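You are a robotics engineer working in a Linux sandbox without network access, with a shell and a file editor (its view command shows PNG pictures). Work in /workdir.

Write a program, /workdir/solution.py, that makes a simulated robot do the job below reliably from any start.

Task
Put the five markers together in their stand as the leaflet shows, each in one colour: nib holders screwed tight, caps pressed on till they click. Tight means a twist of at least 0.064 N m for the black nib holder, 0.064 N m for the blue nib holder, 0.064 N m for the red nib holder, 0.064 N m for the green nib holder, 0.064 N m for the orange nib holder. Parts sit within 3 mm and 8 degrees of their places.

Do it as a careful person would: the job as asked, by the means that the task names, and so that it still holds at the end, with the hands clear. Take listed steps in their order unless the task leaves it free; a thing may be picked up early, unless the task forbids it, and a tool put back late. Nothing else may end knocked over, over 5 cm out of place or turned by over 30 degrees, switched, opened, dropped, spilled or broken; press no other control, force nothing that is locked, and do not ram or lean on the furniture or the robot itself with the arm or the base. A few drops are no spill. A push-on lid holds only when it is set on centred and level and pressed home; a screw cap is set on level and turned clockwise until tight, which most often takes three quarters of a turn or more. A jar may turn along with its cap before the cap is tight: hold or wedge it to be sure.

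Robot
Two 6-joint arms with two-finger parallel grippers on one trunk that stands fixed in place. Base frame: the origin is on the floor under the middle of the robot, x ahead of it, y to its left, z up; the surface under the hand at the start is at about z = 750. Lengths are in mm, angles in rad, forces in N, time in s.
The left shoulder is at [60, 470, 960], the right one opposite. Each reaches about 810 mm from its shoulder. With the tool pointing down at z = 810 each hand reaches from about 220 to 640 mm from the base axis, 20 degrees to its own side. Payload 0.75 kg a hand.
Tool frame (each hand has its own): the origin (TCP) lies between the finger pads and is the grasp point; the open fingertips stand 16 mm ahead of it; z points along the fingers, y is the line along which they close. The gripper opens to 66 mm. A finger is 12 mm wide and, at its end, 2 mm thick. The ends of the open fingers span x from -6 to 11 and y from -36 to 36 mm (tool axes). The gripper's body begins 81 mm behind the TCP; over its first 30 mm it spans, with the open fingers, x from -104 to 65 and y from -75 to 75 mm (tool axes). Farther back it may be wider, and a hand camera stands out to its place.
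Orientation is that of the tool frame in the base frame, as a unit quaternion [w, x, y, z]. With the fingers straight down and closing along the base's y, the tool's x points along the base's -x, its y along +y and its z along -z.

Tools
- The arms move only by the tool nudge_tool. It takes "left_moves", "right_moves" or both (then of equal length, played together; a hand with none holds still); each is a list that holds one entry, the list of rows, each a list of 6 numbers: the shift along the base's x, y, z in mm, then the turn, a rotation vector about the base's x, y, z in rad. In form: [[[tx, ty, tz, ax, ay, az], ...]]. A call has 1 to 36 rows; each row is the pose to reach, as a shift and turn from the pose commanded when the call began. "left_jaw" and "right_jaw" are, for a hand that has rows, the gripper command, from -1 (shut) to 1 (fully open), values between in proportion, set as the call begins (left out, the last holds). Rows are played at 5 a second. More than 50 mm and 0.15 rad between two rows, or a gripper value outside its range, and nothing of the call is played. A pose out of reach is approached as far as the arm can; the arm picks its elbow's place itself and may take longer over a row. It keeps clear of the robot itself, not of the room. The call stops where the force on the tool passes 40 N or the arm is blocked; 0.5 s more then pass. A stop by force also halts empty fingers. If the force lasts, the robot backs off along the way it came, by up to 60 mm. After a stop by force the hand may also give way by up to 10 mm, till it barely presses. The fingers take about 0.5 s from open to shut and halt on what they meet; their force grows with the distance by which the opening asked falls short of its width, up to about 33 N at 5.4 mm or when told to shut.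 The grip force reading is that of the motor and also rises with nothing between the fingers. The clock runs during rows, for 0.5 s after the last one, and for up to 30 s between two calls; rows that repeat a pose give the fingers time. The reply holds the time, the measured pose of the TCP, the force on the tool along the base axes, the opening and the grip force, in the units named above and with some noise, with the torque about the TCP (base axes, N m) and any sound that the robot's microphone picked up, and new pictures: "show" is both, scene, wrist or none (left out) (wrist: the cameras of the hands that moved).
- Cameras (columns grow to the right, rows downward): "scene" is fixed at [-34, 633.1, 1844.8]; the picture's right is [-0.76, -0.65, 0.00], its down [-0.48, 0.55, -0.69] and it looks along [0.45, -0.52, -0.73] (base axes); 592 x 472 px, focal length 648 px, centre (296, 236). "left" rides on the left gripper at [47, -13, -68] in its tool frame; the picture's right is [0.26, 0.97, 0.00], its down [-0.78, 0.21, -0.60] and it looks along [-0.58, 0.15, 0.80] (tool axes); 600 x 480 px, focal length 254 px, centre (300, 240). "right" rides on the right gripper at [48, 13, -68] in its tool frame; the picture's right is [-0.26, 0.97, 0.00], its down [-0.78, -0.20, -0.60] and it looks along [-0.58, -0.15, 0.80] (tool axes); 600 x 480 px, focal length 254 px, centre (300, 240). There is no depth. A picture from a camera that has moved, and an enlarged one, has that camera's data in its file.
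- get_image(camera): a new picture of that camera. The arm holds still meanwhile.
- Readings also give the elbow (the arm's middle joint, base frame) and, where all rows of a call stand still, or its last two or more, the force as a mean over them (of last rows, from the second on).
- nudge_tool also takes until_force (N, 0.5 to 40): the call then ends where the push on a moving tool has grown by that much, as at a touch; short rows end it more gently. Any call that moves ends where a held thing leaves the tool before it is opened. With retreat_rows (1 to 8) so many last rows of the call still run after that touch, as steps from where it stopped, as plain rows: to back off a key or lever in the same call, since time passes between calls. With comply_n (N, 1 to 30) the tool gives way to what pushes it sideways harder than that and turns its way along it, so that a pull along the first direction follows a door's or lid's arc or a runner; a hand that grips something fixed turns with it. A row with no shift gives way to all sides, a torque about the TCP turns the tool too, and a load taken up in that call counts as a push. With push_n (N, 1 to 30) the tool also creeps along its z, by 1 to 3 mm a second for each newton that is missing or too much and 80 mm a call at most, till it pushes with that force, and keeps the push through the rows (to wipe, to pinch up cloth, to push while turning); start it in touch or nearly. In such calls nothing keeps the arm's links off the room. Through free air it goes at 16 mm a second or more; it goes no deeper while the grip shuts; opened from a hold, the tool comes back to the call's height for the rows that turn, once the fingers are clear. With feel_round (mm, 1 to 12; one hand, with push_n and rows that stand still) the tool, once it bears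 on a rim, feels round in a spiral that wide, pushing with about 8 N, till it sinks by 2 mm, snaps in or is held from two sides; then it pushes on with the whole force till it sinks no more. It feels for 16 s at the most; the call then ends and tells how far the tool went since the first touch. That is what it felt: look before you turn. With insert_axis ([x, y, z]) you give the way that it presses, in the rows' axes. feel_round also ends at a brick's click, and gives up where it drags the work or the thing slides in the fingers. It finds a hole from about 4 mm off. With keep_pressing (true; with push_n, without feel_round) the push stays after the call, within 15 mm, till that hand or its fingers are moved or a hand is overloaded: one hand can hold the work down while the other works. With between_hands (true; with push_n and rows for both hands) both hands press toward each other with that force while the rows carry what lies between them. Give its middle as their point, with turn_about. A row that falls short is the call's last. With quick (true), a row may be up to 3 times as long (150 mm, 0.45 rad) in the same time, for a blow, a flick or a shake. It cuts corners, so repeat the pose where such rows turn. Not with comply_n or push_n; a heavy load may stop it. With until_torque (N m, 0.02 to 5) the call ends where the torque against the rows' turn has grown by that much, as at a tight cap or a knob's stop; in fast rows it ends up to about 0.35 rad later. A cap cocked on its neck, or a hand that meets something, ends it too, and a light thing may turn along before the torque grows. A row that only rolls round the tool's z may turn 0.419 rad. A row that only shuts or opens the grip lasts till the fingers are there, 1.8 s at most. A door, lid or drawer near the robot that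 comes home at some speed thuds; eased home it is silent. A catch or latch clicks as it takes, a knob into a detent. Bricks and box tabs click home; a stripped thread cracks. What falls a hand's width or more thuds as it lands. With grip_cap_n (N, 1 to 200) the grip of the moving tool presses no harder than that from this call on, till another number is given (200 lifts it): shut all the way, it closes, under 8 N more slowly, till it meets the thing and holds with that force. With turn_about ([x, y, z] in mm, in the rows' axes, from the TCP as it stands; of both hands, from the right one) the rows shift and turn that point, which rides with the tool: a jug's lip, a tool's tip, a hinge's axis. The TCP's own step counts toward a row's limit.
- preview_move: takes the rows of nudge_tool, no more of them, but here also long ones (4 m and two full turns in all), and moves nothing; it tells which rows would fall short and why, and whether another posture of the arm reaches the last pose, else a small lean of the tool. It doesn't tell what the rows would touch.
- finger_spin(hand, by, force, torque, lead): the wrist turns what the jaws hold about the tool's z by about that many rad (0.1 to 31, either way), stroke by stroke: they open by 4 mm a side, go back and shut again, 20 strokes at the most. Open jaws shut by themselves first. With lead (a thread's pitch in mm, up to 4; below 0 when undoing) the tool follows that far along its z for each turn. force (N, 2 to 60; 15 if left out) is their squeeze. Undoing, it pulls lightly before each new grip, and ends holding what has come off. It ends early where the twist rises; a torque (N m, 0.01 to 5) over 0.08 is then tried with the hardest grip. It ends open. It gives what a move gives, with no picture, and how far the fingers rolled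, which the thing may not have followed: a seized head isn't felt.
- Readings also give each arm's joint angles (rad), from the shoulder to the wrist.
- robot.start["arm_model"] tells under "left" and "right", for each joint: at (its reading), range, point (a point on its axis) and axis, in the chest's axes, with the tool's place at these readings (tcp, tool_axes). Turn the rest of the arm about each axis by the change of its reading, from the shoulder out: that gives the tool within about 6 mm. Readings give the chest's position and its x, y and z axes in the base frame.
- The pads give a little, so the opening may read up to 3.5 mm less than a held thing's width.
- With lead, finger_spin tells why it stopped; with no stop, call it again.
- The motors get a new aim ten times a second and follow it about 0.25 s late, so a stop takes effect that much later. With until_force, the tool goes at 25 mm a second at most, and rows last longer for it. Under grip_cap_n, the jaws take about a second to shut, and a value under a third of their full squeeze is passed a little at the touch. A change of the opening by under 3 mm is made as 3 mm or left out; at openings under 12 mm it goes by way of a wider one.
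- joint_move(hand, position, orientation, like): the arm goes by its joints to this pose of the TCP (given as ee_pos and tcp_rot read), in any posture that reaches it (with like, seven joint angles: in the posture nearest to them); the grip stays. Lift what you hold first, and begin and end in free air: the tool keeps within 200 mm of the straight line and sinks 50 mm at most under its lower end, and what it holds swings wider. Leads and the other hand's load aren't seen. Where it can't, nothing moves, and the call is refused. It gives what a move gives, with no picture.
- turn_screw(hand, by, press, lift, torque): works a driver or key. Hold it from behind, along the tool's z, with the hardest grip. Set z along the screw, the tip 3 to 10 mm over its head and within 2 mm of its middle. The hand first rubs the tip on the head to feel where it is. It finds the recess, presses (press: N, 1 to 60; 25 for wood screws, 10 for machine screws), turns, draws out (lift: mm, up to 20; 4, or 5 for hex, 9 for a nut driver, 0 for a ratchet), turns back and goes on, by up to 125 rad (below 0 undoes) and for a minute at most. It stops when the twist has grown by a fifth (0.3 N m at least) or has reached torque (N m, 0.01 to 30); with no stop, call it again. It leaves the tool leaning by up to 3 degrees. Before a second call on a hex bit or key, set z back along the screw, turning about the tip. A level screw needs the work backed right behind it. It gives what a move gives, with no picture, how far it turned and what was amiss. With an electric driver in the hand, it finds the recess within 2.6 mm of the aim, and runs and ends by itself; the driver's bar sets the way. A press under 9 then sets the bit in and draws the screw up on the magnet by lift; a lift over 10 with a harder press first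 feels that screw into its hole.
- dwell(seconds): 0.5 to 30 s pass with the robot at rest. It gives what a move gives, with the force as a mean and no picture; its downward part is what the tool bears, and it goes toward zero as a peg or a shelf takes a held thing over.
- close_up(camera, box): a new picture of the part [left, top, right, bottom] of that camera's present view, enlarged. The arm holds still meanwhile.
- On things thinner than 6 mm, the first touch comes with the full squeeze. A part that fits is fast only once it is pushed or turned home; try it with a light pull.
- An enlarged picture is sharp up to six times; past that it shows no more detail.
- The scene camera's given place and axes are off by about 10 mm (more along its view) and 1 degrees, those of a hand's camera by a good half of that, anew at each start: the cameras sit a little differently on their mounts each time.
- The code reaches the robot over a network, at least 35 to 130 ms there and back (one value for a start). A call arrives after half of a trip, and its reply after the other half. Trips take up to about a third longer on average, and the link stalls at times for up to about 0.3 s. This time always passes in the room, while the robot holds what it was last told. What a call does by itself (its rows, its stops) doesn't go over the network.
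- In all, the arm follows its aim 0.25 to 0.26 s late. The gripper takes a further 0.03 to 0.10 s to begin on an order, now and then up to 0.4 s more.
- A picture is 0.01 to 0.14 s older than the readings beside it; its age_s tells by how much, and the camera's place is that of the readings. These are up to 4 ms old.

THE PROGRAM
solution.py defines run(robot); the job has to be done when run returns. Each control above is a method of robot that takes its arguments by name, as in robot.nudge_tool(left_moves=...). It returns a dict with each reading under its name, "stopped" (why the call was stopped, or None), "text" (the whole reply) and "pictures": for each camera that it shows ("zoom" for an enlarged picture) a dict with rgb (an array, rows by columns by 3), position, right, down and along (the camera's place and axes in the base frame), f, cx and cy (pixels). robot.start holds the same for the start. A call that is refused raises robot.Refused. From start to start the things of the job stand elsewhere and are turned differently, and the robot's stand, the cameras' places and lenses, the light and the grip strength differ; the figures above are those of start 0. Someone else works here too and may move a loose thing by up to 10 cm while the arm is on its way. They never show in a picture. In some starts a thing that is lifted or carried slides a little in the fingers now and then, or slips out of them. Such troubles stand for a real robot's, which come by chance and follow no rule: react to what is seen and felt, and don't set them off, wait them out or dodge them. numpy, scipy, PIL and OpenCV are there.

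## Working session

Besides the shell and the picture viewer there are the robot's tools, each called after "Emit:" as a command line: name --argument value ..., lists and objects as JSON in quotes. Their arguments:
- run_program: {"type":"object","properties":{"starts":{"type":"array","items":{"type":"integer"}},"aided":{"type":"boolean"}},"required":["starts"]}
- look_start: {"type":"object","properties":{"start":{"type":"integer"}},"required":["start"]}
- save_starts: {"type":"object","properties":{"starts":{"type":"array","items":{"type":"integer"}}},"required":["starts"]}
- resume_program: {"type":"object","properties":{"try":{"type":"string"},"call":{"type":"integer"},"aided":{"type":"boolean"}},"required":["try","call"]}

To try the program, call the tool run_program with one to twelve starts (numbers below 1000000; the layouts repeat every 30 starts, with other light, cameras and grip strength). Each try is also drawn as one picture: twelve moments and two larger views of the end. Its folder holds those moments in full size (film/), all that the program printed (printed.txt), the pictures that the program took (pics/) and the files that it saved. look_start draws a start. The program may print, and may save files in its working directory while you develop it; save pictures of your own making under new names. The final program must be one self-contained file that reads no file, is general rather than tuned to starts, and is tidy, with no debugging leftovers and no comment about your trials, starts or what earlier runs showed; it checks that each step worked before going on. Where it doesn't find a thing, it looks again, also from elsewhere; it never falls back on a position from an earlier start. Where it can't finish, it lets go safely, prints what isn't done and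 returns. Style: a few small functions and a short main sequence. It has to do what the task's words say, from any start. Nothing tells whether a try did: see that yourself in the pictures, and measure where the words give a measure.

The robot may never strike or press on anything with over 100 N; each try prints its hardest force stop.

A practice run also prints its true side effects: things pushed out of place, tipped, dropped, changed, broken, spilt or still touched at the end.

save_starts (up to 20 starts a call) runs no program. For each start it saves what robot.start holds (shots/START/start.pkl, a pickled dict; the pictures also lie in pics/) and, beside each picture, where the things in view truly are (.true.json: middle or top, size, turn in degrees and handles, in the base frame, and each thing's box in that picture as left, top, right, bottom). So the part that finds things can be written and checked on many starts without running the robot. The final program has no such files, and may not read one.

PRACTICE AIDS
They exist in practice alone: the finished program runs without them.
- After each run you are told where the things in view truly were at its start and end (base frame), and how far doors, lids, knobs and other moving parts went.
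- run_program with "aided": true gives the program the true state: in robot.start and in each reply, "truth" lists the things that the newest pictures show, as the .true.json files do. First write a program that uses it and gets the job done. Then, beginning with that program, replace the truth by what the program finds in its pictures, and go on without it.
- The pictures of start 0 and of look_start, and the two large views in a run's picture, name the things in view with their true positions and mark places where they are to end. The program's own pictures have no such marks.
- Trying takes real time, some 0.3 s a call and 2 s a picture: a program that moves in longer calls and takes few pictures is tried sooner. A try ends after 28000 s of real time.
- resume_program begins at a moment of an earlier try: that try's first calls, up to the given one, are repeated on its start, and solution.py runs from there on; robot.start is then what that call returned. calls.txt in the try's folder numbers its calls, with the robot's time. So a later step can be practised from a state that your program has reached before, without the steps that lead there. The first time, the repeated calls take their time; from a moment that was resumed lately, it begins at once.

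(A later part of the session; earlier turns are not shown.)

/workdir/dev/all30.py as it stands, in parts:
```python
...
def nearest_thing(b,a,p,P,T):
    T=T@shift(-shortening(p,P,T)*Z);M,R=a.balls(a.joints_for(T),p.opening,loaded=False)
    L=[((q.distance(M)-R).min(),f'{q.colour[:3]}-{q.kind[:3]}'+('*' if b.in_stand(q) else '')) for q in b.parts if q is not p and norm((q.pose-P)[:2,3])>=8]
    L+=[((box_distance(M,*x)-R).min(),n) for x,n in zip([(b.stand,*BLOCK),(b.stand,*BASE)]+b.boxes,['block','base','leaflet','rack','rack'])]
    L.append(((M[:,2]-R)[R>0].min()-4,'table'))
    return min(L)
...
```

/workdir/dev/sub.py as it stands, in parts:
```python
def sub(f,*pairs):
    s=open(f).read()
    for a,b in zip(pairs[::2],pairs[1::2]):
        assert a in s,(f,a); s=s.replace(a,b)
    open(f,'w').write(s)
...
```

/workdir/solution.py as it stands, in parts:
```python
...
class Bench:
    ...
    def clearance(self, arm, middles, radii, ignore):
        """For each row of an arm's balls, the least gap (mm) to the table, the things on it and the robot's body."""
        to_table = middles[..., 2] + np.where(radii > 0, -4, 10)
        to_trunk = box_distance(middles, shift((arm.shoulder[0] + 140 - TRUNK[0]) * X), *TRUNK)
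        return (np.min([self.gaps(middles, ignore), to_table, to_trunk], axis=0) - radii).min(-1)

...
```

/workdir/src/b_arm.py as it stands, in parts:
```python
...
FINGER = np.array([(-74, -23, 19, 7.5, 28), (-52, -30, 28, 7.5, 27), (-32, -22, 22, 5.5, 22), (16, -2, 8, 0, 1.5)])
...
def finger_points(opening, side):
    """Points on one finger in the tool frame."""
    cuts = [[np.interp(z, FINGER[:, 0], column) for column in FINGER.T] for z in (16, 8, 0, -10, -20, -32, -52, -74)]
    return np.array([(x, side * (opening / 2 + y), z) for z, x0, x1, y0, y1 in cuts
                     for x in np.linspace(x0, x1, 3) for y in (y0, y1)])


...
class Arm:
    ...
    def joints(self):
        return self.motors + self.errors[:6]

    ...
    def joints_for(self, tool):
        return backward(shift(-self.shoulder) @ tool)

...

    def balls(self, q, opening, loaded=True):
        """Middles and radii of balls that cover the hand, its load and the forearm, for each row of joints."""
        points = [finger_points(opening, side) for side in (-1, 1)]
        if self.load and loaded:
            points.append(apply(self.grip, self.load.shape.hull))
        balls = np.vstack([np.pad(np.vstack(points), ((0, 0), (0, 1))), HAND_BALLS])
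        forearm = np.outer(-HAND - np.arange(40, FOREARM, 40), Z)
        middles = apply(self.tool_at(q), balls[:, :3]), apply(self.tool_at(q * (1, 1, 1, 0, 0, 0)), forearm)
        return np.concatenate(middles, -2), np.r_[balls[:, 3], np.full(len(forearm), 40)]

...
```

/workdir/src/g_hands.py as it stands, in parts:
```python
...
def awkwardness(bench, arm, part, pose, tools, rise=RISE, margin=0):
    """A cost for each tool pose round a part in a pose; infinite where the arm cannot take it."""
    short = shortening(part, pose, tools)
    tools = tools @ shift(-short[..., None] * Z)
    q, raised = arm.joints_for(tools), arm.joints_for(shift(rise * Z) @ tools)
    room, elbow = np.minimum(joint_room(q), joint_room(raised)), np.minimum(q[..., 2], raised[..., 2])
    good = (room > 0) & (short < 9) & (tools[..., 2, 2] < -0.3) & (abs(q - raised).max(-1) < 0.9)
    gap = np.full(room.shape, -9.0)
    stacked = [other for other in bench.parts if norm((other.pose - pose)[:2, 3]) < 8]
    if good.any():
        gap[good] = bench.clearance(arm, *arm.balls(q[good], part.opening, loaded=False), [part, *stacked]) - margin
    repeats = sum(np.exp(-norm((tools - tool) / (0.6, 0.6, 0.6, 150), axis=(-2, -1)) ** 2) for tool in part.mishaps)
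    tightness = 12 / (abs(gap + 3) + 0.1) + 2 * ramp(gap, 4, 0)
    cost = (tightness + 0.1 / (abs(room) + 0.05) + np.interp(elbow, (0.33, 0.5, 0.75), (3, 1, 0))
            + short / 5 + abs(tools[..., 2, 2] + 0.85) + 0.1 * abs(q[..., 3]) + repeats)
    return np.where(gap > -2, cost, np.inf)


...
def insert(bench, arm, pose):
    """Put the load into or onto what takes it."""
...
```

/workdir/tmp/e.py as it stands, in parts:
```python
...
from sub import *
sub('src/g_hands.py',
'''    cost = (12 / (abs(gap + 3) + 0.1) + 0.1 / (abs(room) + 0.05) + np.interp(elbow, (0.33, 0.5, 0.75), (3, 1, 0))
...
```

```bash
cd /workdir && sed -n 140,216p src/b_arm.py && grep -n "opening" src/e_parts.py && cat dev/off.py && cat build.sh
```

```text
        """Let the arm come to rest, and take the command to be where it then is."""
        self.call("dwell", seconds=0.5)
        self.aim = self.motors

    def shove(self, vector):
        """Add a shift to the command."""
        steps = np.linspace(0, vector, int(norm(vector) / 4.5) + 2)[1:]
        self.command(self.joints_for(shift(steps) @ self.tool_at(self.aim + self.errors[:6])))

    def elbow_way(self, tool):
        """The level direction that moves the elbow the same way as going down to a tool pose does."""
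        wrist = apply(tool, -HAND * Z)[0] - self.shoulder
        return -np.sign(wrist[2]) * unit(wrist * (1, 1, 0))

    def sink(self, tool, point, step):
        """One step down, steering a point of the tool toward its place in a pose.

        It steers by shifts alone, since small turns are followed coarsely, and never reverses the elbow, which sticks.
        """
        steer, way = np.clip(0.5 * self.miss(tool, point), -1.2, 1.2) * (1, 1, 0), self.elbow_way(tool)
        wrist = apply(self.tool, -HAND * Z)[0] - self.shoulder
        steer -= way * min(steer @ way + step * abs(wrist[2]) / norm(wrist[:2]), 0)
        self.shove(steer - step * Z)

    def lower(self, tool, point, step=3):
        """Go on down until a point of the tool is as low as in the given pose; says whether nothing blocked it."""
        asked = height = -self.miss(tool, point)[2]
        while 1 < height < asked + 12:
            down = np.clip(height, 2, step)
            self.sink(tool, point, down)
            asked, height = asked - down, -self.miss(tool, point)[2]
        return height <= 1

    def descend(self, tool, point):
        """Come down to a tool pose, on a slant that keeps the joints' slack taken up; says whether it got there."""
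        sideways = unit(np.cross(Z, tool[:3, 3] - self.shoulder))
        slant = 2 * sideways + 3 * self.elbow_way(tool)
        if not self.load:  # open fingers have little room to either side of a part
            slant -= 0.6 * (slant @ tool[:3, 1]) * tool[:3, 1]
        start = self.joints_for(shift(17 * Z - slant) @ tool)
        run_up = np.array([3, 8, 8 * np.sign(self.elbow_way(tool) @ np.cross(Z, sideways)), 0, 0, 0]) / 1000
        self.travel([start - run_up, start - run_up, start], rest=False)
        return self.lower(tool, point)

    def unlock(self):
        """If the elbow or the wrist has passed through straight, bring it back by a move of the joints."""
        if min(self.joints[2], self.joints[4]) < 0.1:
            wrist = apply(self.tool, -HAND * Z)[0] - self.shoulder
            q = backward(shift(0.8 * wrist + 150 * Z) @ pointing(self.joints[0], 0.5) @ shift(HAND * Z))
            self.call("joint_move", hand=self.name, position=(SHOULDERS[self.name] + forward(q)[:3, 3]).tolist(),
                      orientation=np.roll(Rotation.from_matrix(forward(q)[:3, :3]).as_quat(), 1).tolist(),
                      like=np.insert((q - ELBOW_OFFSET) * self.signs, 2, 0).tolist())
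            self.aim = self.motors

    def set_jaws(self, opening, squeeze=200):
        self.command([self.joints] * 3, opening, grip_cap_n=squeeze)

    def look(self, around=None):
        """A picture from the hand, enlarged to just take in the given points."""
        self.rest()
        camera = self.camera(self.motors, self.errors)
        if around is None:
            picture = self.robot.get_image(camera=self.name)["pictures"][self.name]
        else:
            whole = self.robot.start["pictures"][self.name]
            size = np.array(whole["rgb"].shape[1::-1])
            seen = np.clip(project(whole, apply(inv(camera), around)), 0, size)
            half = size * np.clip((np.ptp(seen, axis=0) / size).max(), 1 / 5, 1) / 2
            middle = np.clip((seen.min(0) + seen.max(0)) / 2, half, size - half)
            box = np.r_[middle - half, middle + half].tolist()
            picture = self.robot.close_up(camera=self.name, box=box)["pictures"]["zoom"]
        view = View(picture, camera, self.motors, self.grey)
        for side in (-1, 1):
            view.hide(apply(self.tool, finger_points(self.opening, side)))
        return view


71:        self.opening = 2 * self.shape.radius + 14  # of fingers that pass it
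import glob,pickle,json,sys,time,os
from PIL import Image
for f in sorted(glob.glob('/workdir/src/*.py')): exec(compile(open(f).read(),f,'exec'))
np.set_printoptions(suppress=True,linewidth=200,precision=2)
def loadpic(f):
    j=json.load(open(f[:-4]+'.json')); j['rgb']=np.array(Image.open(f).convert('RGB')); return j
class Fake:
    def __init__(s,start): s.start=start
    def get_image(s,camera): return {'pictures':{camera:s.pic}}
def overlay(v,part,size=200,pad=12,raw=False,img=None):
    pose=part.pose;E=part.outline((inv(pose)@v.camera)[:3,3]);px,n=v.trace(E,inv(v.camera)@pose);w=np.clip(px,0,v.rgb.shape[1::-1]);c=(w.min(0)+w.max(0))/2;r=np.ptp(w,axis=0).max()/2+pad;s=size/2/r
    M=np.array([[s,0,-(c[0]-r-.5)*s-.5],[0,s,-(c[1]-r-.5)*s-.5]]);im=cv2.warpAffine((255*(v.picture['rgb']/255)**.7).astype('uint8') if img is None else np.dstack([img]*3),M,(size,size),flags=cv2.INTER_CUBIC)
    if not raw:
      for u,f in zip((px-c+r)*s,sample(v.free,px)): cv2.circle(im,(int(np.clip(u[0],-9,9999)),int(np.clip(u[1],-9,9999))),0 if size<260 else 1,(0,255,255) if f>.99 else (255,0,255),-1)
    cv2.putText(im,str(getattr(v,'n','')),(2,12),0,.4,(255,255,0));return im
def sheet(ims,fn,n=6):
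    ims=list(ims);ims+=[0*ims[0]]*(-len(ims)%n);Image.fromarray(np.vstack([np.hstack(ims[i:i+n]) for i in range(0,len(ims),n)])).save(fn)
def truth0(s):
    T={}
    for c in ('scene','left','right'):
        for t in json.load(open(f'/workdir/shots/{s%30}/pics/000_{c}.true.json'))['things']: T[t['name'].replace('ink ','').replace('marker ','')]=t
    return T
def calls(run):
    L=[];f=open(glob.glob(f'/workdir/runs/{run}')[0]+'/calls.pkl','rb')
    while 1:
        try: L.append(pickle.load(f))
        except EOFError: return L
def loadview(f):
    d=pickle.load(open(f,'rb'));d['picture']['rgb']=cv2.imdecode(d['picture']['rgb'],1);v=View(d['picture'],d['camera'],d['motors'],d.get('grey',np.full(3,128.)))
    v.free=np.unpackbits(d['free'])[:v.free.size].reshape(v.free.shape);v.tool=d['tool'];v.opening=d['opening'];v.arm=d['arm'];v.n=int(f[-8:-4]);return v
def loadviews(run): return [loadview(f) for f in sorted(glob.glob(f'/workdir/runs/{run}/views/*.pkl'))]
def P6(T): return np.r_[T[:3,3],Rotation.from_matrix(T[:3,:3]).as_euler('ZYX',degrees=True)[::-1]]
def D6(a,b): return step_between(a,b)/np.repeat([1,DEG],3)
def plot(x,y,c=None,w=520,h=160,title=''):
    im=np.full((h,w,3),255,'uint8');x=np.array(x,float);y=np.array(y,float)
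    fx=lambda v:int(40+(v-x.min())/(np.ptp(x)+1e-9)*(w-50));fy=lambda v:int(h-15-(v-y.min())/(np.ptp(y)+1e-9)*(h-25))
    def ticks(v):
        s=10**np.floor(np.log10(np.ptp(v)+1e-9));s=s*(.2 if np.ptp(v)/s<1.5 else .5 if np.ptp(v)/s<3.5 else 1);return np.arange(np.ceil(v.min()/s),v.max()/s)*s
    for t in ticks(y): cv2.line(im,(40,fy(t)),(w,fy(t)),(215,)*3);cv2.putText(im,f'{t:.4g}',(0,fy(t)+3),0,.35,(0,0,0))
    for t in ticks(x): cv2.line(im,(fx(t),0),(fx(t),h-12),(215,)*3);cv2.putText(im,f'{t:.4g}',(fx(t)-8,h-2),0,.35,(0,0,0))
    for i in range(len(x)): cv2.circle(im,(fx(x[i]),fy(y[i])),2,[(0,0,0),(230,0,0),(0,160,0),(230,140,0),(0,0,255)][int(c[i]) if c is not None else 0],-1)
    cv2.putText(im,title,(45,10),0,.4,(0,0,0));return im
def surveyviews(run):
    V=loadviews(run);C=pickle.load(open(f'/workdir/runs/{run}/cams.pkl','rb'));V=[v for v in V if v.n in C]
    for v in V: v.camera=C[v.n]
    for h in ('left','right'):
        W=[v for v in V if v.arm==h];g=table_colour(W[:8])
        for v in W: v.grey=g
    return V
def origin(s): return np.array([565 if s%30==3 else 515,{0:-100,1:-100,6:-100,16:-100,4:-50,10:-50,7:50,12:50,14:100}.get(s%30,0),750.])
def truepart(s,name):
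    t=truth0(s)[name];c,k=name.split(' ',1);P=shift(np.array(t['centre'])-origin(s))@turn(Z,t['yaw']*DEG)
    if t['tilt']>20: P=P@turn(X,-t['tilt']*DEG)
    return Part(k,c,P@shift(-Z*SHAPES[k].length/2))
def jointlog(run,name):
    "per call: n, time, motors, cartesian-accumulated aim (from first reading), joint torques, lead aim"
    C=calls(run);a=Arm.__new__(Arm);a.name=name;a.side=1 if name=='left' else -1;a.signs=np.array([-a.side,1,1,-a.side,1,-a.side]);out=[];cmd=None
    for c in C:
        if name+'_ee_pos' not in c: continue
        a.read(c)
        if cmd is None: cmd=forward(a.motors)
        rows=c['call'][1].get(name+'_moves');pre=cmd
        if rows: pre=moved(cmd,np.array(rows[0][max(-2,-len(rows[0]))]));cmd=moved(cmd,np.array(rows[0][-1]))
        if c.get('stopped') and name in c['stopped']: cmd=forward(a.motors)
        if name+' hand out of reach' in c['text']: cmd=forward(a.motors)
        tau=jacobian(a.motors).T@np.r_[c[name+'_force'],np.array(c[name+'_moment'])*1000]
        out.append(dict(n=c['n'],t=c['time'],q=a.motors,aim=backward(cmd),lead=backward(pre),tau=tau,rows=len(rows[0]) if rows else 0,c=c))
    return out

def rundir(p): return sorted(glob.glob(f'/workdir/runs/{p}'))[-1]
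def state(run,n=None):
    N=sorted(int(os.path.basename(f)[:-4]) for f in glob.glob(rundir(run)+'/states/*'));n=max([m for m in N if m<=(n or 0)] or N[:1])
    d=pickle.load(open(rundir(run)+f'/states/{n}.pkl','rb'));b=Bench.__new__(Bench);b.__dict__.update(d['extra']);b.parts=[];b.all=[];b.arms=[]
    for p in d['parts']:
        q=Part(p['kind'],p['colour'],p['pose']);q.__dict__.update(p);b.all.append(q)
        if p['known']: b.parts.append(q)
    for s in d['arms']:
        a=Arm.__new__(Arm);a.__dict__.update(s);a.load=None if s['load'] is None else b.all[s['load']];b.arms.append(a)
    return b
def benchviews(run,lo,hi):
    b=state(run,hi);V=[loadview(f) for f in sorted(glob.glob(rundir(run)+'/views/*.pkl')) if lo<=int(f[-8:-4])<=hi]
    for v in V: a=b.arms[v.arm=='right'];v.camera=a.camera(v.motors,a.errors);v.grey=a.grey
    return b,V
def loadfit(run,k):
    d=rundir(run);f=pickle.load(open(f'{d}/fits/{int(k):04d}.pkl','rb'));V=[]
    for n,c,fr in zip(f['n'],f['before'],f['free']):
        v=loadview(f'{d}/views/{n:04d}.pkl');v.camera=c;v.free=cv2.imdecode(fr,0);V.append(v)
    return f,V
#!/bin/bash
cd /workdir; if [ -n "$1" ]; then cat src/*.py dev/hook.py "$@" > solution.py; else cat src/*.py > solution.py; fi; python -m py_compile solution.py
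```

```bash
cd /workdir && cp solution.py tmp/final_pre033.py && python - <<'E'
import sys;sys.path.insert(0,'dev')
from sub import *
sub('src/b_arm.py',
"""    cuts = [[np.interp(z, FINGER[:, 0], column) for column in FINGER.T] for z in (16, 8, 0, -10, -20, -32, -52, -74)]
""","""    heights = 16, 8, 0, -10, -20, -32, -42, -52, -63, -74
    cuts = [[np.interp(z, FINGER[:, 0], column) for column in FINGER.T] for z in heights]
""",
"""    def balls(self, q, opening, loaded=True):
        \"\"\"Middles and radii of balls that cover the hand, its load and the forearm, for each row of joints.\"\"\"
        points = [finger_points(opening, side) for side in (-1, 1)]
""","""    def balls(self, q, *openings, loaded=True):
        \"\"\"Middles and radii of balls that cover the hand, its load and the forearm, for each row of joints.\"\"\"
        points = [finger_points(opening, side) for opening in openings for side in (-1, 1)]
""")
sub('src/g_hands.py',
"""        gap[good] = bench.clearance(arm, *arm.balls(q[good], part.opening, loaded=False), [part, *stacked]) - margin
""","""        open_and_shut = arm.balls(q[good], part.opening, part.opening - 14, loaded=False)
        gap[good] = bench.clearance(arm, *open_and_shut, [part, *stacked]) - margin
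""")
sub('dev/all30.py',"a.balls(a.joints_for(T),p.opening,loaded=False)","a.balls(a.joints_for(T),p.opening,p.opening-14,loaded=False)")
E
grep -n "balls(" -r src dev/hook.py; nproc
for L in "[28,0,3,4,11,12,14,26]" "[1,2,5,6,7,8,9,10]" "[13,15,16,17,18,19,20]" "[21,22,23,24,25,27,29]"; do OMP_NUM_THREADS=1 timeout 570 python dev/all30.py "$L" > "tmp/all_$L.txt" 2>&1 & done; wait; cat tmp/all_\[*
```

```text
src/b_arm.py:99:    def balls(self, q, *openings, loaded=True):
src/f_bench.py:70:        middles, radii = other.balls(other.joints, other.opening, loaded=False)
src/f_bench.py:75:        middles, radii = arm.balls(q, opening or arm.opening)
src/g_hands.py:43:        open_and_shut = arm.balls(q[good], part.opening, part.opening - 14, loaded=False)
2
1 True 141s 
2 True 161s 
5 True 166s 
13 True 149s 
15 True 148s 
16 True 149s 
21 True 135s bla-nib[250, -244] rT c2.5 leaflet 21.4; blu-cap[4, -394]L r c2.4 ora-cap 4.5
22 True 149s 
23 True 156s 
28 True 149s ora-bar[145, 268] lT c2.0 red-car 4.0; ora-nib[89, -95] rT c1.7 blu-cap 14.3
0 True 139s bla-nib[72, -177]L r c5.9 ora-bar* 1.0
3 True 149s red-nib[108, -53] rT c6.3 block 2.0 ASIDE; ora-nib[108, -109] rT c2.9 ora-bar* 9.1
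```

```bash
cd /workdir && rm tmp/all_\[*; for L in "[4,11,12,6,7,8,9]" "[14,26,29,10,17,18,19]"; do OMP_NUM_THREADS=1 timeout 575 python dev/all30.py "$L" > "tmp/all_$L.txt" 2>&1 & done; wait; cat tmp/all_\[*
```

```text
14 True 78s red-nib[107, -142] rT c1.7 ora-nib 10.0
26 True 78s ora-bar[163, 293] l c2.8 red-car 4.0; ora-cap[124, -103] rT c3.8 ora-nib* 6.7
no truth green nib holder
no truth orange nib holder
no truth green cap
no truth orange cap
29 True 77s ora-bar[181, 245] lT c1.4 red-car 8.1
10 True 81s 
17 True 84s 
18 True 86s 
19 True 80s 
4 True 76s red-car[99, 260] l c0.8 bla-car 22.0 ASIDE; ora-bar[202, 263] lT c3.1 leaflet 4.0
11 True 70s bla-bar[237, 319] l c5.6 ora-bar 1.3; blu-nib[-27, -181]L r c6.6 blu-cap 0.7
12 True 78s red-nib[85, -104] rT c2.4 blu-cap 4.0
6 True 72s 
7 True 83s ora-bar[193, 255] lT c1.8 leaflet 6.9
8 True 85s 
9 True 82s 
```

```bash
cd /workdir && ./build.sh dev/full.py && df -h /workdir | tail -1
```

```text
/dev/vda        252G  9.7G   72G  12% /
```

Emit:
run_program --starts '[88,34,44,59,33,41,30,56,42,67]'

```text
start 88: the program ran to its end; ended at 2808 s after 1542 calls; force stops 0; side effects: none; picture: runs/033_start88/film.png
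truly, at the start (base frame, mm): black barrel middle [398.0, 98.0, 794.0], turned -89.0 degrees; black ink cartridge middle [562.0, 260.0, 800.0], turned -90.0 degrees; blue barrel middle [614.0, 340.0, 799.0], turned -90.0 degrees; blue ink cartridge middle [406.0, 260.0, 800.0], turned -90.0 degrees; red barrel middle [406.0, 340.0, 799.0], turned -90.0 degrees; red ink cartridge middle [614.0, 260.0, 800.0], turned -90.0 degrees; green barrel middle [458.0, 340.0, 799.0], turned -90.0 degrees; green ink cartridge middle [510.0, 260.0, 800.0], turned -90.0 degrees; orange barrel middle [660.0, 269.0, 794.0], turned -47.0 degrees; orange ink cartridge middle [458.0, 260.0, 800.0], turned -90.0 degrees; black nib holder middle [517.0, -407.0, 777.0], turned 60.0 degrees; black marker cap middle [614.0, -340.0, 777.0], turned -90.0 degrees; blue nib holder middle [663.0, -287.0, 777.0], turned 60.0 degrees; blue marker cap middle [614.0, -148.0, 769.0], turned -177.0 degrees; red nib holder middle [378.0, -418.0, 777.0], turned -18.0 degrees; red marker cap middle [398.0, -89.0, 769.0], turned 1.0 degrees
truly, at the end (base frame, mm): black barrel middle [515.0, 116.0, 804.0], turned -180.0 degrees; black ink cartridge middle [515.0, 116.0, 815.0], turned -100.0 degrees; blue barrel middle [515.0, 58.0, 804.0], turned -180.0 degrees; blue ink cartridge middle [515.0, 58.0, 815.0], turned 147.0 degrees; red barrel middle [515.0, 0.0, 804.0], turned -180.0 degrees; red ink cartridge middle [515.0, -1.0, 815.0], turned -59.0 degrees; green barrel middle [515.0, -58.0, 804.0], turned -90.0 degrees; green ink cartridge middle [515.0, -58.0, 815.0], turned -34.0 degrees; orange barrel middle [515.0, -116.0, 804.0], turned -180.0 degrees; orange ink cartridge middle [515.0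, -116.0, 815.0], turned -134.0 degrees; black nib holder middle [515.0, 116.0, 868.0], turned 169.0 degrees; black marker cap middle [515.0, 116.0, 884.0], turned 75.0 degrees; blue nib holder middle [515.0, 58.0, 868.0], turned 110.0 degrees; blue marker cap middle [515.0, 58.0, 884.0], turned 176.0 degrees; red nib holder middle [515.0, 0.0, 868.0], turned -65.0 degrees; green nib holder middle [515.0, -58.0, 868.0], turned -146.0 degrees
All five markers are assembled.

start 34: the program ran to its end; ended at 2838 s after 1578 calls; force stops 0; side effects: none; picture: runs/033_start34/film.png
truly, at the start (base frame, mm): black barrel middle [411.0, 381.0, 794.0], turned -113.0 degrees; black ink cartridge middle [562.0, 210.0, 800.0], turned -90.0 degrees; blue barrel middle [614.0, 290.0, 799.0], turned -90.0 degrees; blue ink cartridge middle [406.0, 210.0, 800.0], turned -90.0 degrees; red barrel middle [406.0, 290.0, 799.0], turned -90.0 degrees; red ink cartridge middle [614.0, 210.0, 800.0], turned -90.0 degrees; green barrel middle [458.0, 290.0, 799.0], turned -90.0 degrees; green ink cartridge middle [510.0, 210.0, 800.0], turned -90.0 degrees; orange barrel middle [717.0, 213.0, 794.0], turned 106.0 degrees; orange ink cartridge middle [458.0, 210.0, 800.0], turned -90.0 degrees; black nib holder middle [685.0, -323.0, 777.0], turned 53.0 degrees; black marker cap middle [614.0, -390.0, 777.0], turned -90.0 degrees; blue nib holder middle [402.0, -20.0, 777.0], turned 118.0 degrees; blue marker cap middle [443.0, -453.0, 769.0], turned -143.0 degrees; red nib holder middle [512.0, -244.0, 777.0], turned -2.0 degrees; red marker cap middle [632.0, -163.0, 769.0], turned 1.0 degrees
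truly, at the end (base frame, mm): black barrel middle [515.0, 66.0, 804.0], turned 90.0 degrees; black ink cartridge middle [514.0, 65.0, 815.0], turned -78.0 degrees; blue barrel middle [515.0, 8.0, 804.0], turned 0.0 degrees; blue ink cartridge middle [515.0, 8.0, 815.0], turned 170.0 degrees; red barrel middle [515.0, -50.0, 804.0], turned 90.0 degrees; red ink cartridge middle [515.0, -51.0, 815.0], turned -163.0 degrees; green barrel middle [515.0, -108.0, 804.0], turned -90.0 degrees; green ink cartridge middle [514.0, -108.0, 815.0], turned -33.0 degrees; orange barrel middle [515.0, -166.0, 804.0], turned -90.0 degrees; orange ink cartridge middle [515.0, -166.0, 815.0], turned -124.0 degrees; black nib holder middle [515.0, 66.0, 868.0], turned -179.0 degrees; black marker cap middle [515.0, 66.0, 884.0], turned 9.0 degrees; blue nib holder middle [515.0, 8.0, 868.0], turned 73.0 degrees; blue marker cap middle [515.0, 8.0, 884.0], turned -172.0 degrees; red nib holder middle [515.0, -50.0, 868.0], turned -12.0 degrees; red marker cap middle [515.0, -50.0, 884.0], turned 33.0 degrees
All five markers are assembled.

start 44: the program ran to its end; ended at 2823 s after 1581 calls; force stops 0; side effects: none; picture: runs/033_start44/film.png
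truly, at the start (base frame, mm): black barrel middle [689.0, 492.0, 794.0], turned 140.0 degrees; black ink cartridge middle [562.0, 360.0, 800.0], turned -90.0 degrees; blue barrel middle [614.0, 440.0, 799.0], turned -90.0 degrees; blue ink cartridge middle [406.0, 360.0, 800.0], turned -90.0 degrees; red barrel middle [406.0, 440.0, 799.0], turned -90.0 degrees; red ink cartridge middle [614.0, 360.0, 800.0], turned -90.0 degrees; green barrel middle [458.0, 440.0, 799.0], turned -90.0 degrees; green ink cartridge middle [510.0, 360.0, 800.0], turned -90.0 degrees; orange barrel middle [578.0, 517.0, 794.0], turned 101.0 degrees; orange ink cartridge middle [458.0, 360.0, 800.0], turned -90.0 degrees; black nib holder middle [382.0, -51.0, 777.0], turned 39.0 degrees; black marker cap middle [614.0, -240.0, 777.0], turned -90.0 degrees; blue nib holder middle [385.0, -308.0, 777.0], turned -165.0 degrees; blue marker cap middle [680.0, -179.0, 769.0], turned -29.0 degrees; red marker cap middle [722.0, -227.0, 769.0], turned 92.0 degrees; green nib holder middle [489.0, -272.0, 785.0], turned 163.0 degrees
truly, at the end (base frame, mm): black barrel middle [515.0, 216.0, 804.0], turned -1.0 degrees; black ink cartridge middle [515.0, 216.0, 815.0], turned -98.0 degrees; blue barrel middle [515.0, 158.0, 804.0], turned 180.0 degrees; blue ink cartridge middle [514.0, 158.0, 815.0], turned 124.0 degrees; red barrel middle [515.0, 100.0, 804.0], turned -90.0 degrees; red ink cartridge middle [515.0, 99.0, 815.0], turned -11.0 degrees; green barrel middle [515.0, 42.0, 804.0], turned 0.0 degrees; green ink cartridge middle [514.0, 42.0, 815.0], turned -49.0 degrees; orange barrel middle [515.0, -16.0, 804.0], turned 180.0 degrees; orange ink cartridge middle [515.0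, -17.0, 815.0], turned -27.0 degrees; black nib holder middle [515.0, 216.0, 868.0], turned -21.0 degrees; blue nib holder middle [515.0, 158.0, 868.0], turned 16.0 degrees; blue marker cap middle [515.0, 158.0, 884.0], turned 70.0 degrees; red nib holder middle [515.0, 100.0, 868.0], turned -122.0 degrees; red marker cap middle [515.0, 100.0, 884.0], turned -71.0 degrees; green nib holder middle [515.0, 42.0, 868.0], turned 136.0 degrees
All five markers are assembled.

start 59: the program ran to its end; ended at 2708 s after 1508 calls; force stops 0; side effects: none; picture: runs/033_start59/film.png
truly, at the start (base frame, mm): black barrel middle [673.0, 358.0, 794.0], turned 149.0 degrees; black ink cartridge middle [562.0, 260.0, 800.0], turned -90.0 degrees; blue barrel middle [614.0, 340.0, 799.0], turned -90.0 degrees; blue ink cartridge middle [406.0, 260.0, 800.0], turned -90.0 degrees; red barrel middle [406.0, 340.0, 799.0], turned -90.0 degrees; red ink cartridge middle [614.0, 260.0, 800.0], turned -90.0 degrees; green barrel middle [458.0, 340.0, 799.0], turned -90.0 degrees; green ink cartridge middle [510.0, 260.0, 800.0], turned -90.0 degrees; orange barrel middle [696.0, 245.0, 794.0], turned 73.0 degrees; orange ink cartridge middle [458.0, 260.0, 800.0], turned -90.0 degrees; black nib holder middle [392.0, 131.0, 777.0], turned 56.0 degrees; black marker cap middle [601.0, -343.0, 777.0], turned -79.0 degrees; blue nib holder middle [535.0, -370.0, 785.0], turned -62.0 degrees; blue marker cap middle [746.0, -248.0, 769.0], turned -154.0 degrees; red nib holder middle [388.0, -133.0, 777.0], turned -118.0 degrees; red marker cap middle [388.0, 11.0, 769.0], turned -15.0 degrees
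truly, at the end (base frame, mm): black barrel middle [515.0, 116.0, 804.0], turned 90.0 degrees; black ink cartridge middle [515.0, 117.0, 815.0], turned -101.0 degrees; blue barrel middle [515.0, 58.0, 804.0], turned 180.0 degrees; blue ink cartridge middle [515.0, 59.0, 815.0], turned 149.0 degrees; red barrel middle [515.0, 0.0, 804.0], turned 180.0 degrees; red ink cartridge middle [515.0, 0.0, 815.0], turned -56.0 degrees; green barrel middle [515.0, -58.0, 804.0], turned 180.0 degrees; green ink cartridge middle [515.0, -58.0, 815.0], turned -30.0 degrees; orange barrel middle [515.0, -116.0, 804.0], turned -90.0 degrees; orange ink cartridge middle [514.0, -116.0, 815.0], turned -146.0 degrees; black nib holder middle [515.0, 116.0, 868.0], turned 87.0 degrees; black marker cap middle [515.0, 116.0, 884.0], turned 6.0 degrees; blue nib holder middle [515.0, 58.0, 868.0], turned -101.0 degrees; blue marker cap middle [515.0, 58.0, 884.0], turned -107.0 degrees; red nib holder middle [515.0, 0.0, 868.0], turned -178.0 degrees; red marker cap middle [515.0, 0.0, 884.0], turned -56.0 degrees
All five markers are assembled.

start 33: the program ran to its end; ended at 3243 s after 1765 calls; force stops 0; side effects: none; picture: runs/033_start33/film.png
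truly, at the start (base frame, mm): black barrel middle [434.0, 167.0, 794.0], turned -113.0 degrees; black ink cartridge middle [612.0, 260.0, 800.0], turned -90.0 degrees; blue barrel middle [664.0, 340.0, 799.0], turned -90.0 degrees; blue ink cartridge middle [456.0, 260.0, 800.0], turned -90.0 degrees; red barrel middle [456.0, 340.0, 799.0], turned -90.0 degrees; red ink cartridge middle [664.0, 260.0, 800.0], turned -90.0 degrees; green barrel middle [508.0, 340.0, 799.0], turned -90.0 degrees; green ink cartridge middle [560.0, 260.0, 800.0], turned -90.0 degrees; orange barrel middle [527.0, 417.0, 794.0], turned -19.0 degrees; orange ink cartridge middle [508.0, 260.0, 800.0], turned -90.0 degrees; black nib holder middle [650.0, -163.0, 761.0], turned -2.0 degrees; black marker cap middle [664.0, -340.0, 777.0], turned -90.0 degrees; blue nib holder middle [472.0, -399.0, 777.0], turned -23.0 degrees; blue marker cap middle [454.0, -39.0, 769.0], turned -87.0 degrees; red nib holder middle [672.0, -54.0, 777.0], turned 88.0 degrees; red marker cap middle [547.0, -410.0, 769.0], turned -112.0 degrees
truly, at the end (base frame, mm): black barrel middle [565.0, 116.0, 804.0], turned 180.0 degrees; black ink cartridge middle [565.0, 115.0, 815.0], turned -77.0 degrees; blue barrel middle [565.0, 58.0, 804.0], turned -90.0 degrees; blue ink cartridge middle [565.0, 58.0, 815.0], turned -146.0 degrees; red barrel middle [565.0, 0.0, 804.0], turned 0.0 degrees; green barrel middle [564.0, -58.0, 804.0], turned 90.0 degrees; green ink cartridge middle [565.0, -59.0, 815.0], turned -34.0 degrees; orange barrel middle [564.0, -116.0, 804.0], turned 90.0 degrees; orange ink cartridge middle [564.0, -117.0, 815.0], turned 76.0 degrees; black nib holder middle [565.0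, 116.0, 868.0], turned 178.0 degrees; black marker cap middle [565.0, 116.0, 884.0], turned 85.0 degrees; blue nib holder middle [565.0, 58.0, 868.0], turned 92.0 degrees; blue marker cap middle [565.0, 58.0, 884.0], turned -35.0 degrees; red nib holder middle [565.0, 0.0, 868.0], turned 110.0 degrees; red marker cap middle [565.0, 0.0, 884.0], turned -132.0 degrees; green nib holder middle [565.0, -58.0, 868.0], turned 71.0 degrees
All five markers are assembled.

start 41: the program ran to its end; ended at 2850 s after 1523 calls; force stops 0; side effects: none; picture: runs/033_start41/film.png
truly, at the start (base frame, mm): black barrel middle [753.0, 319.0, 794.0], turned -2.0 degrees; black ink cartridge middle [562.0, 260.0, 800.0], turned -90.0 degrees; blue barrel middle [614.0, 340.0, 799.0], turned -90.0 degrees; blue ink cartridge middle [406.0, 260.0, 800.0], turned -90.0 degrees; red barrel middle [406.0, 340.0, 799.0], turned -90.0 degrees; red ink cartridge middle [614.0, 260.0, 800.0], turned -90.0 degrees; green barrel middle [458.0, 340.0, 799.0], turned -90.0 degrees; green ink cartridge middle [510.0, 260.0, 800.0], turned -90.0 degrees; orange barrel middle [693.0, 278.0, 794.0], turned -99.0 degrees; orange ink cartridge middle [458.0, 260.0, 800.0], turned -90.0 degrees; black nib holder middle [415.0, -92.0, 777.0], turned -115.0 degrees; black marker cap middle [624.0, -336.0, 777.0], turned -91.0 degrees; blue nib holder middle [487.0, -182.0, 761.0], turned -4.0 degrees; blue marker cap middle [425.0, -174.0, 769.0], turned -163.0 degrees; red nib holder middle [663.0, -147.0, 759.0], turned 15.0 degrees; red marker cap middle [575.0, -256.0, 777.0], turned 145.0 degrees
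truly, at the end (base frame, mm): black ink cartridge middle [514.0, 116.0, 815.0], turned -98.0 degrees; blue barrel middle [515.0, 58.0, 804.0], turned -90.0 degrees; blue ink cartridge middle [515.0, 58.0, 815.0], turned 158.0 degrees; red barrel middle [515.0, 0.0, 804.0], turned -180.0 degrees; red ink cartridge middle [515.0, 0.0, 815.0], turned -79.0 degrees; green barrel middle [515.0, -58.0, 804.0], turned -180.0 degrees; green ink cartridge middle [515.0, -58.0, 815.0], turned -19.0 degrees; orange barrel middle [515.0, -116.0, 804.0], turned 180.0 degrees; orange ink cartridge middle [514.0, -117.0, 815.0], turned 170.0 degrees; black nib holder middle [515.0, 116.0, 868.0], turned -141.0 degrees; black marker cap middle [515.0, 116.0, 884.0], turned 73.0 degrees; blue nib holder middle [515.0, 58.0, 868.0], turned -48.0 degrees; blue marker cap middle [515.0, 58.0, 884.0], turned 158.0 degrees; green nib holder middle [515.0, -58.0, 868.0], turned 106.0 degrees; green marker cap middle [515.0, -58.0, 884.0], turned 32.0 degrees; orange nib holder middle [515.0, -116.0, 868.0], turned -150.0 degrees
All five markers are assembled.

start 30: the program ran to its end; ended at 2796 s after 1490 calls; force stops 0; side effects: none; picture: runs/033_start30/film.png
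truly, at the start (base frame, mm): black barrel middle [690.0, 160.0, 794.0], turned -145.0 degrees; black ink cartridge middle [562.0, 160.0, 800.0], turned -90.0 degrees; blue barrel middle [614.0, 240.0, 799.0], turned -90.0 degrees; blue ink cartridge middle [406.0, 160.0, 800.0], turned -90.0 degrees; red barrel middle [406.0, 240.0, 799.0], turned -90.0 degrees; red ink cartridge middle [614.0, 160.0, 800.0], turned -90.0 degrees; green barrel middle [458.0, 240.0, 799.0], turned -90.0 degrees; green ink cartridge middle [510.0, 160.0, 800.0], turned -90.0 degrees; orange barrel middle [557.0, 328.0, 794.0], turned -123.0 degrees; orange ink cartridge middle [458.0, 160.0, 800.0], turned -90.0 degrees; black nib holder middle [587.0, -277.0, 761.0], turned 3.0 degrees; black marker cap middle [614.0, -440.0, 777.0], turned -90.0 degrees; blue nib holder middle [752.0, -343.0, 777.0], turned -178.0 degrees; red nib holder middle [748.0, -421.0, 777.0], turned -150.0 degrees; red marker cap middle [396.0, -347.0, 777.0], turned 81.0 degrees; green nib holder middle [512.0, -290.0, 777.0], turned 119.0 degrees
truly, at the end (base frame, mm): black barrel middle [515.0, 16.0, 804.0], turned -90.0 degrees; black ink cartridge middle [514.0, 16.0, 815.0], turned -76.0 degrees; blue barrel middle [515.0, -42.0, 804.0], turned -90.0 degrees; red barrel middle [515.0, -100.0, 804.0], turned 90.0 degrees; red ink cartridge middle [515.0, -100.0, 815.0], turned -32.0 degrees; green barrel middle [515.0, -158.0, 804.0], turned -90.0 degrees; green ink cartridge middle [514.0, -159.0, 815.0], turned -140.0 degrees; orange barrel middle [515.0, -216.0, 804.0], turned 0.0 degrees; black nib holder middle [515.0, 16.0, 868.0], turned -103.0 degrees; black marker cap middle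 [515.0, 16.0, 884.0], turned -81.0 degrees; blue nib holder middle [515.0, -42.0, 868.0], turned 147.0 degrees; blue marker cap middle [515.0, -42.0, 884.0], turned 30.0 degrees; red nib holder middle [515.0, -100.0, 868.0], turned -146.0 degrees; red marker cap middle [515.0, -100.0, 884.0], turned 147.0 degrees; green nib holder middle [515.0, -158.0, 868.0], turned 119.0 degrees; green marker cap middle [515.0, -158.0, 884.0], turned 71.0 degrees
All five markers are assembled.

start 56: the program ran to its end; ended at 3242 s after 1794 calls; force stops 0; side effects: none; picture: runs/033_start56/film.png
truly, at the start (base frame, mm): black barrel middle [446.0, 172.0, 794.0], turned 92.0 degrees; black ink cartridge middle [612.0, 260.0, 800.0], turned -90.0 degrees; blue barrel middle [664.0, 340.0, 799.0], turned -90.0 degrees; blue ink cartridge middle [456.0, 260.0, 800.0], turned -90.0 degrees; red barrel middle [456.0, 340.0, 799.0], turned -90.0 degrees; red ink cartridge middle [664.0, 260.0, 800.0], turned -90.0 degrees; green barrel middle [508.0, 340.0, 799.0], turned -90.0 degrees; green ink cartridge middle [560.0, 260.0, 800.0], turned -90.0 degrees; orange barrel middle [729.0, 293.0, 794.0], turned -14.0 degrees; orange ink cartridge middle [508.0, 260.0, 800.0], turned -90.0 degrees; black nib holder middle [438.0, -46.0, 777.0], turned 122.0 degrees; black marker cap middle [673.0, -338.0, 777.0], turned -92.0 degrees; blue nib holder middle [684.0, -298.0, 785.0], turned -159.0 degrees; blue marker cap middle [422.0, -402.0, 769.0], turned -93.0 degrees; red nib holder middle [547.0, -225.0, 785.0], turned 94.0 degrees; red marker cap middle [484.0, -197.0, 760.0], turned 3.0 degrees
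truly, at the end (base frame, mm): black barrel middle [565.0, 116.0, 804.0], turned 90.0 degrees; blue barrel middle [565.0, 58.0, 804.0], turned -90.0 degrees; red barrel middle [565.0, 0.0, 804.0], turned 0.0 degrees; green barrel middle [565.0, -58.0, 804.0], turned -180.0 degrees; orange barrel middle [565.0, -116.0, 804.0], turned 90.0 degrees; black marker cap middle [565.0, 116.0, 884.0], turned -11.0 degrees; red nib holder middle [565.0, 0.0, 868.0], turned 79.0 degrees; red marker cap middle [565.0, 0.0, 884.0], turned -18.0 degrees; green nib holder middle [565.0, -58.0, 868.0], turned 33.0 degrees; green marker cap middle [565.0, -58.0, 884.0], turned -133.0 degrees; orange nib holder middle [565.0, -116.0, 868.0], turned 117.0 degrees; orange marker cap middle [565.0, -116.0, 884.0], turned 132.0 degrees; barrel rack middle [559.0, 300.0, 762.0], turned -90.0 degrees; peg board middle [570.0, -296.0, 759.0], turned -92.0 degrees
All five markers are assembled.

start 42: the program ran to its end; ended at 2722 s after 1511 calls; force stops 0; side effects: none; picture: runs/033_start42/film.png
truly, at the start (base frame, mm): black barrel middle [506.0, 468.0, 794.0], turned -4.0 degrees; black ink cartridge middle [562.0, 310.0, 800.0], turned -90.0 degrees; blue barrel middle [614.0, 390.0, 799.0], turned -90.0 degrees; blue ink cartridge middle [406.0, 310.0, 800.0], turned -90.0 degrees; red barrel middle [406.0, 390.0, 799.0], turned -90.0 degrees; red ink cartridge middle [614.0, 310.0, 800.0], turned -90.0 degrees; green barrel middle [458.0, 390.0, 799.0], turned -90.0 degrees; green ink cartridge middle [510.0, 310.0, 800.0], turned -90.0 degrees; orange barrel middle [728.0, 314.0, 794.0], turned 50.0 degrees; orange ink cartridge middle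 [458.0, 310.0, 800.0], turned -90.0 degrees; black nib holder middle [401.0, 38.0, 777.0], turned -124.0 degrees; black marker cap middle [614.0, -290.0, 777.0], turned -90.0 degrees; blue nib holder middle [607.0, -230.0, 785.0], turned 16.0 degrees; blue marker cap middle [555.0, -146.0, 769.0], turned 129.0 degrees; red nib holder middle [600.0, -54.0, 777.0], turned -89.0 degrees; red marker cap middle [552.0, -316.0, 777.0], turned 158.0 degrees
truly, at the end (base frame, mm): black barrel middle [515.0, 166.0, 804.0], turned 0.0 degrees; black ink cartridge middle [514.0, 166.0, 815.0], turned -102.0 degrees; blue barrel middle [515.0, 108.0, 804.0], turned -180.0 degrees; blue ink cartridge middle [514.0, 108.0, 815.0], turned 145.0 degrees; red barrel middle [515.0, 50.0, 804.0], turned 0.0 degrees; red ink cartridge middle [514.0, 49.0, 815.0], turned -79.0 degrees; green barrel middle [514.0, -8.0, 804.0], turned 0.0 degrees; orange barrel middle [514.0, -66.0, 804.0], turned -90.0 degrees; orange ink cartridge middle [515.0, -66.0, 815.0], turned -11.0 degrees; black nib holder middle [515.0, 166.0, 868.0], turned 153.0 degrees; black marker cap middle [515.0, 166.0, 884.0], turned -19.0 degrees; blue nib holder middle [515.0, 108.0, 868.0], turned 173.0 degrees; blue marker cap middle [515.0, 108.0, 884.0], turned -162.0 degrees; red nib holder middle [515.0, 50.0, 868.0], turned -6.0 degrees; red marker cap middle [515.0, 50.0, 884.0], turned -115.0 degrees; green nib holder middle [514.0, -8.0, 868.0], turned -124.0 degrees
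All five markers are assembled.

start 67: the program ran to its end; ended at 2779 s after 1485 calls; force stops 0; side effects: none; picture: runs/033_start67/film.png
truly, at the start (base frame, mm): black barrel middle [556.0, 468.0, 794.0], turned 40.0 degrees; black ink cartridge middle [562.0, 310.0, 800.0], turned -90.0 degrees; blue barrel middle [614.0, 390.0, 799.0], turned -90.0 degrees; blue ink cartridge middle [406.0, 310.0, 800.0], turned -90.0 degrees; red barrel middle [406.0, 390.0, 799.0], turned -90.0 degrees; red ink cartridge middle [614.0, 310.0, 800.0], turned -90.0 degrees; green barrel middle [458.0, 390.0, 799.0], turned -90.0 degrees; green ink cartridge middle [510.0, 310.0, 800.0], turned -90.0 degrees; orange barrel middle [708.0, 305.0, 794.0], turned 165.0 degrees; orange ink cartridge middle [458.0, 310.0, 800.0], turned -90.0 degrees; black nib holder middle [438.0, -73.0, 777.0], turned -20.0 degrees; black marker cap middle [614.0, -290.0, 777.0], turned -90.0 degrees; blue nib holder middle [708.0, -237.0, 777.0], turned 146.0 degrees; blue marker cap middle [611.0, -64.0, 769.0], turned -49.0 degrees; red nib holder middle [373.0, -55.0, 777.0], turned -93.0 degrees; red marker cap middle [603.0, -352.0, 760.0], turned -167.0 degrees
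truly, at the end (base frame, mm): black barrel middle [515.0, 166.0, 804.0], turned 0.0 degrees; black ink cartridge middle [515.0, 167.0, 815.0], turned -101.0 degrees; blue barrel middle [515.0, 108.0, 804.0], turned -180.0 degrees; red barrel middle [515.0, 50.0, 804.0], turned 0.0 degrees; red ink cartridge middle [515.0, 50.0, 815.0], turned -79.0 degrees; green barrel middle [514.0, -8.0, 804.0], turned 0.0 degrees; green ink cartridge middle [515.0, -8.0, 815.0], turned -53.0 degrees; orange barrel middle [514.0, -66.0, 804.0], turned 0.0 degrees; black nib holder middle [515.0, 166.0, 868.0], turned -55.0 degrees; black marker cap middle [515.0, 166.0, 884.0], turned -19.0 degrees; blue nib holder middle [515.0, 108.0, 868.0], turned -75.0 degrees; blue marker cap middle [515.0, 108.0, 884.0], turned 46.0 degrees; red nib holder middle [515.0, 50.0, 868.0], turned -123.0 degrees; red marker cap middle [515.0, 50.0, 884.0], turned -8.0 degrees; green nib holder middle [514.0, -8.0, 868.0], turned 3.0 degrees; green marker cap middle [514.0, -8.0, 884.0], turned -138.0 degrees
All five markers are assembled.
```

```bash
cd /workdir && ./sm 033 220; cat tmp/k4.py; cat tmp/k5.py
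```

```text
#### 033_start30
[1490] == END t 2796 wall 3210 cpu 144
#### 033_start33
[142] == red nib holder 
[174] ! aside False [-243.3 -240. 0. ]
[220] == blue barrel 
[253] lower 7 [1.6 -0.1 1.7] [0.9 -0.5 0.1] ! BLOCKED [-1.9 1.4 12.7]
[253] ! TROUBLE it did not go in
[263] ! stand [0.1 -0.3 0. 0. 0. -0.2]
[1765] == END t 3243 wall 3746 cpu 156
#### 033_start34
[212] == blue barrel 
[245] lower 7 [1.3 -2.8 1.7] [-0.9 0.7 0.9] ! BLOCKED [5.6 -2. 11. ]
[245] ! TROUBLE it did not go in
[254] ! stand [-0.5 0.2 0. 0. 0. 0.2]
[404] == red cartridge 
[436] ! aside False [-220.5 240. 0. ]
[1578] == END t 2838 wall 3380 cpu 153
#### 033_start41
[1523] == END t 2850 wall 3405 cpu 145
#### 033_start42
[1511] == END t 2722 wall 3132 cpu 153
#### 033_start44
[304] == orange barrel 
[337] lower 7 [2.6 -1.2 1. ] [0.7 -0.8 -0.4] ! BLOCKED [-0.5 -1.7 9.7]
[337] ! TROUBLE it did not go in
[347] ! stand [-0.3 -0.4 0. 0. 0. -0. ]
[366] lower 7 [3. -1.7 1. ] [0.3 -1. -0.5] ! BLOCKED [5.5 -12.2 9.9]
[366] ! TROUBLE it did not go in
[376] ! stand [-0.2 -0.2 0. 0. 0. 0.1]
[1581] == END t 2823 wall 3325 cpu 154
#### 033_start56
[139] == red barrel 
[173] lower 6 [3.3 -2. 2.3] [0.5 -0.6 0. ] ! BLOCKED [-1.1 -1.6 8. ]
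[173] ! TROUBLE it did not go in
[183] ! stand [0.1 0.3 0. 0. 0. -0.1]
[201] lower 6 [1.6 -2.3 2.4] [-1.2 0.1 0.8] ! BLOCKED [-4. 4.2 10.2]
[201] ! TROUBLE it did not go in
[210] ! stand [0.2 0.3 0. 0. 0. -0. ]
[231] lower 5 [2.9 -1.9 2.6] [0.5 -1.5 -0.3] ! BLOCKED [-2.5 2.4 10.2]
[231] ! TROUBLE it did not go in
[241] ! stand [0.2 -0.3 0. 0. 0. -0. ]
[1601] == black cap 
[1634] ! TROUBLE it is not where it was
[1637] ! search black cap
[1672] ! found [-180.3 -8.5 -0.7]
[1794] == END t 3242 wall 3743 cpu 157
#### 033_start59
[1508] == END t 2708 wall 3268 cpu 146
#### 033_start67
[1485] == END t 2779 wall 3266 cpu 145
#### 033_start88
[1542] == END t 2808 wall 3444 cpu 158
import glob,os,sys,numpy as np,cv2
from PIL import Image
rows=[]
for d in sorted(glob.glob(f'runs/{sys.argv[1]}_start*')):
    P=sorted(glob.glob(d+'/pics/*.png'),key=lambda f:int(os.path.basename(f).split('_')[0]))
    print(d,len(P),[os.path.basename(p) for p in P[-2:]],Image.open(sorted(glob.glob(d+'/film/*'))[-1]).size)
    F=Image.open(sorted(glob.glob(d+'/film/*'))[-1]).convert('RGB')
    ims=[np.array(F.resize((260,208)))]+[np.array(Image.open(p).convert('RGB').resize((260,208))) for p in P[-2:]]
    im=np.ascontiguousarray((255*(np.hstack(ims)/255)**.75).astype('uint8'));cv2.putText(im,d.split('start')[1],(3,16),0,.6,(255,255,0),2);rows.append(im)
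Image.fromarray(np.vstack([np.hstack(rows[i:i+2]) for i in range(0,10,2)])).save('tmp/m.png')
import glob,os,sys
for d in sorted(glob.glob(f'runs/{sys.argv[1]}_start*')):
    P=sorted(glob.glob(d+'/pics/*.png'),key=lambda f:int(os.path.basename(f).split('_')[0]))
    G=[]
    for p in P:
        n,k=os.path.basename(p)[:-4].split('_');k='z' if k=='zoom' else 'F'
        if G and G[-1][0]==k: G[-1][2]=n;G[-1][3]+=1
        else: G.append([k,n,n,1])
    print(d[-2:],' '.join(f'{k}{c}({a}-{b})' for k,a,b,c in G))
```

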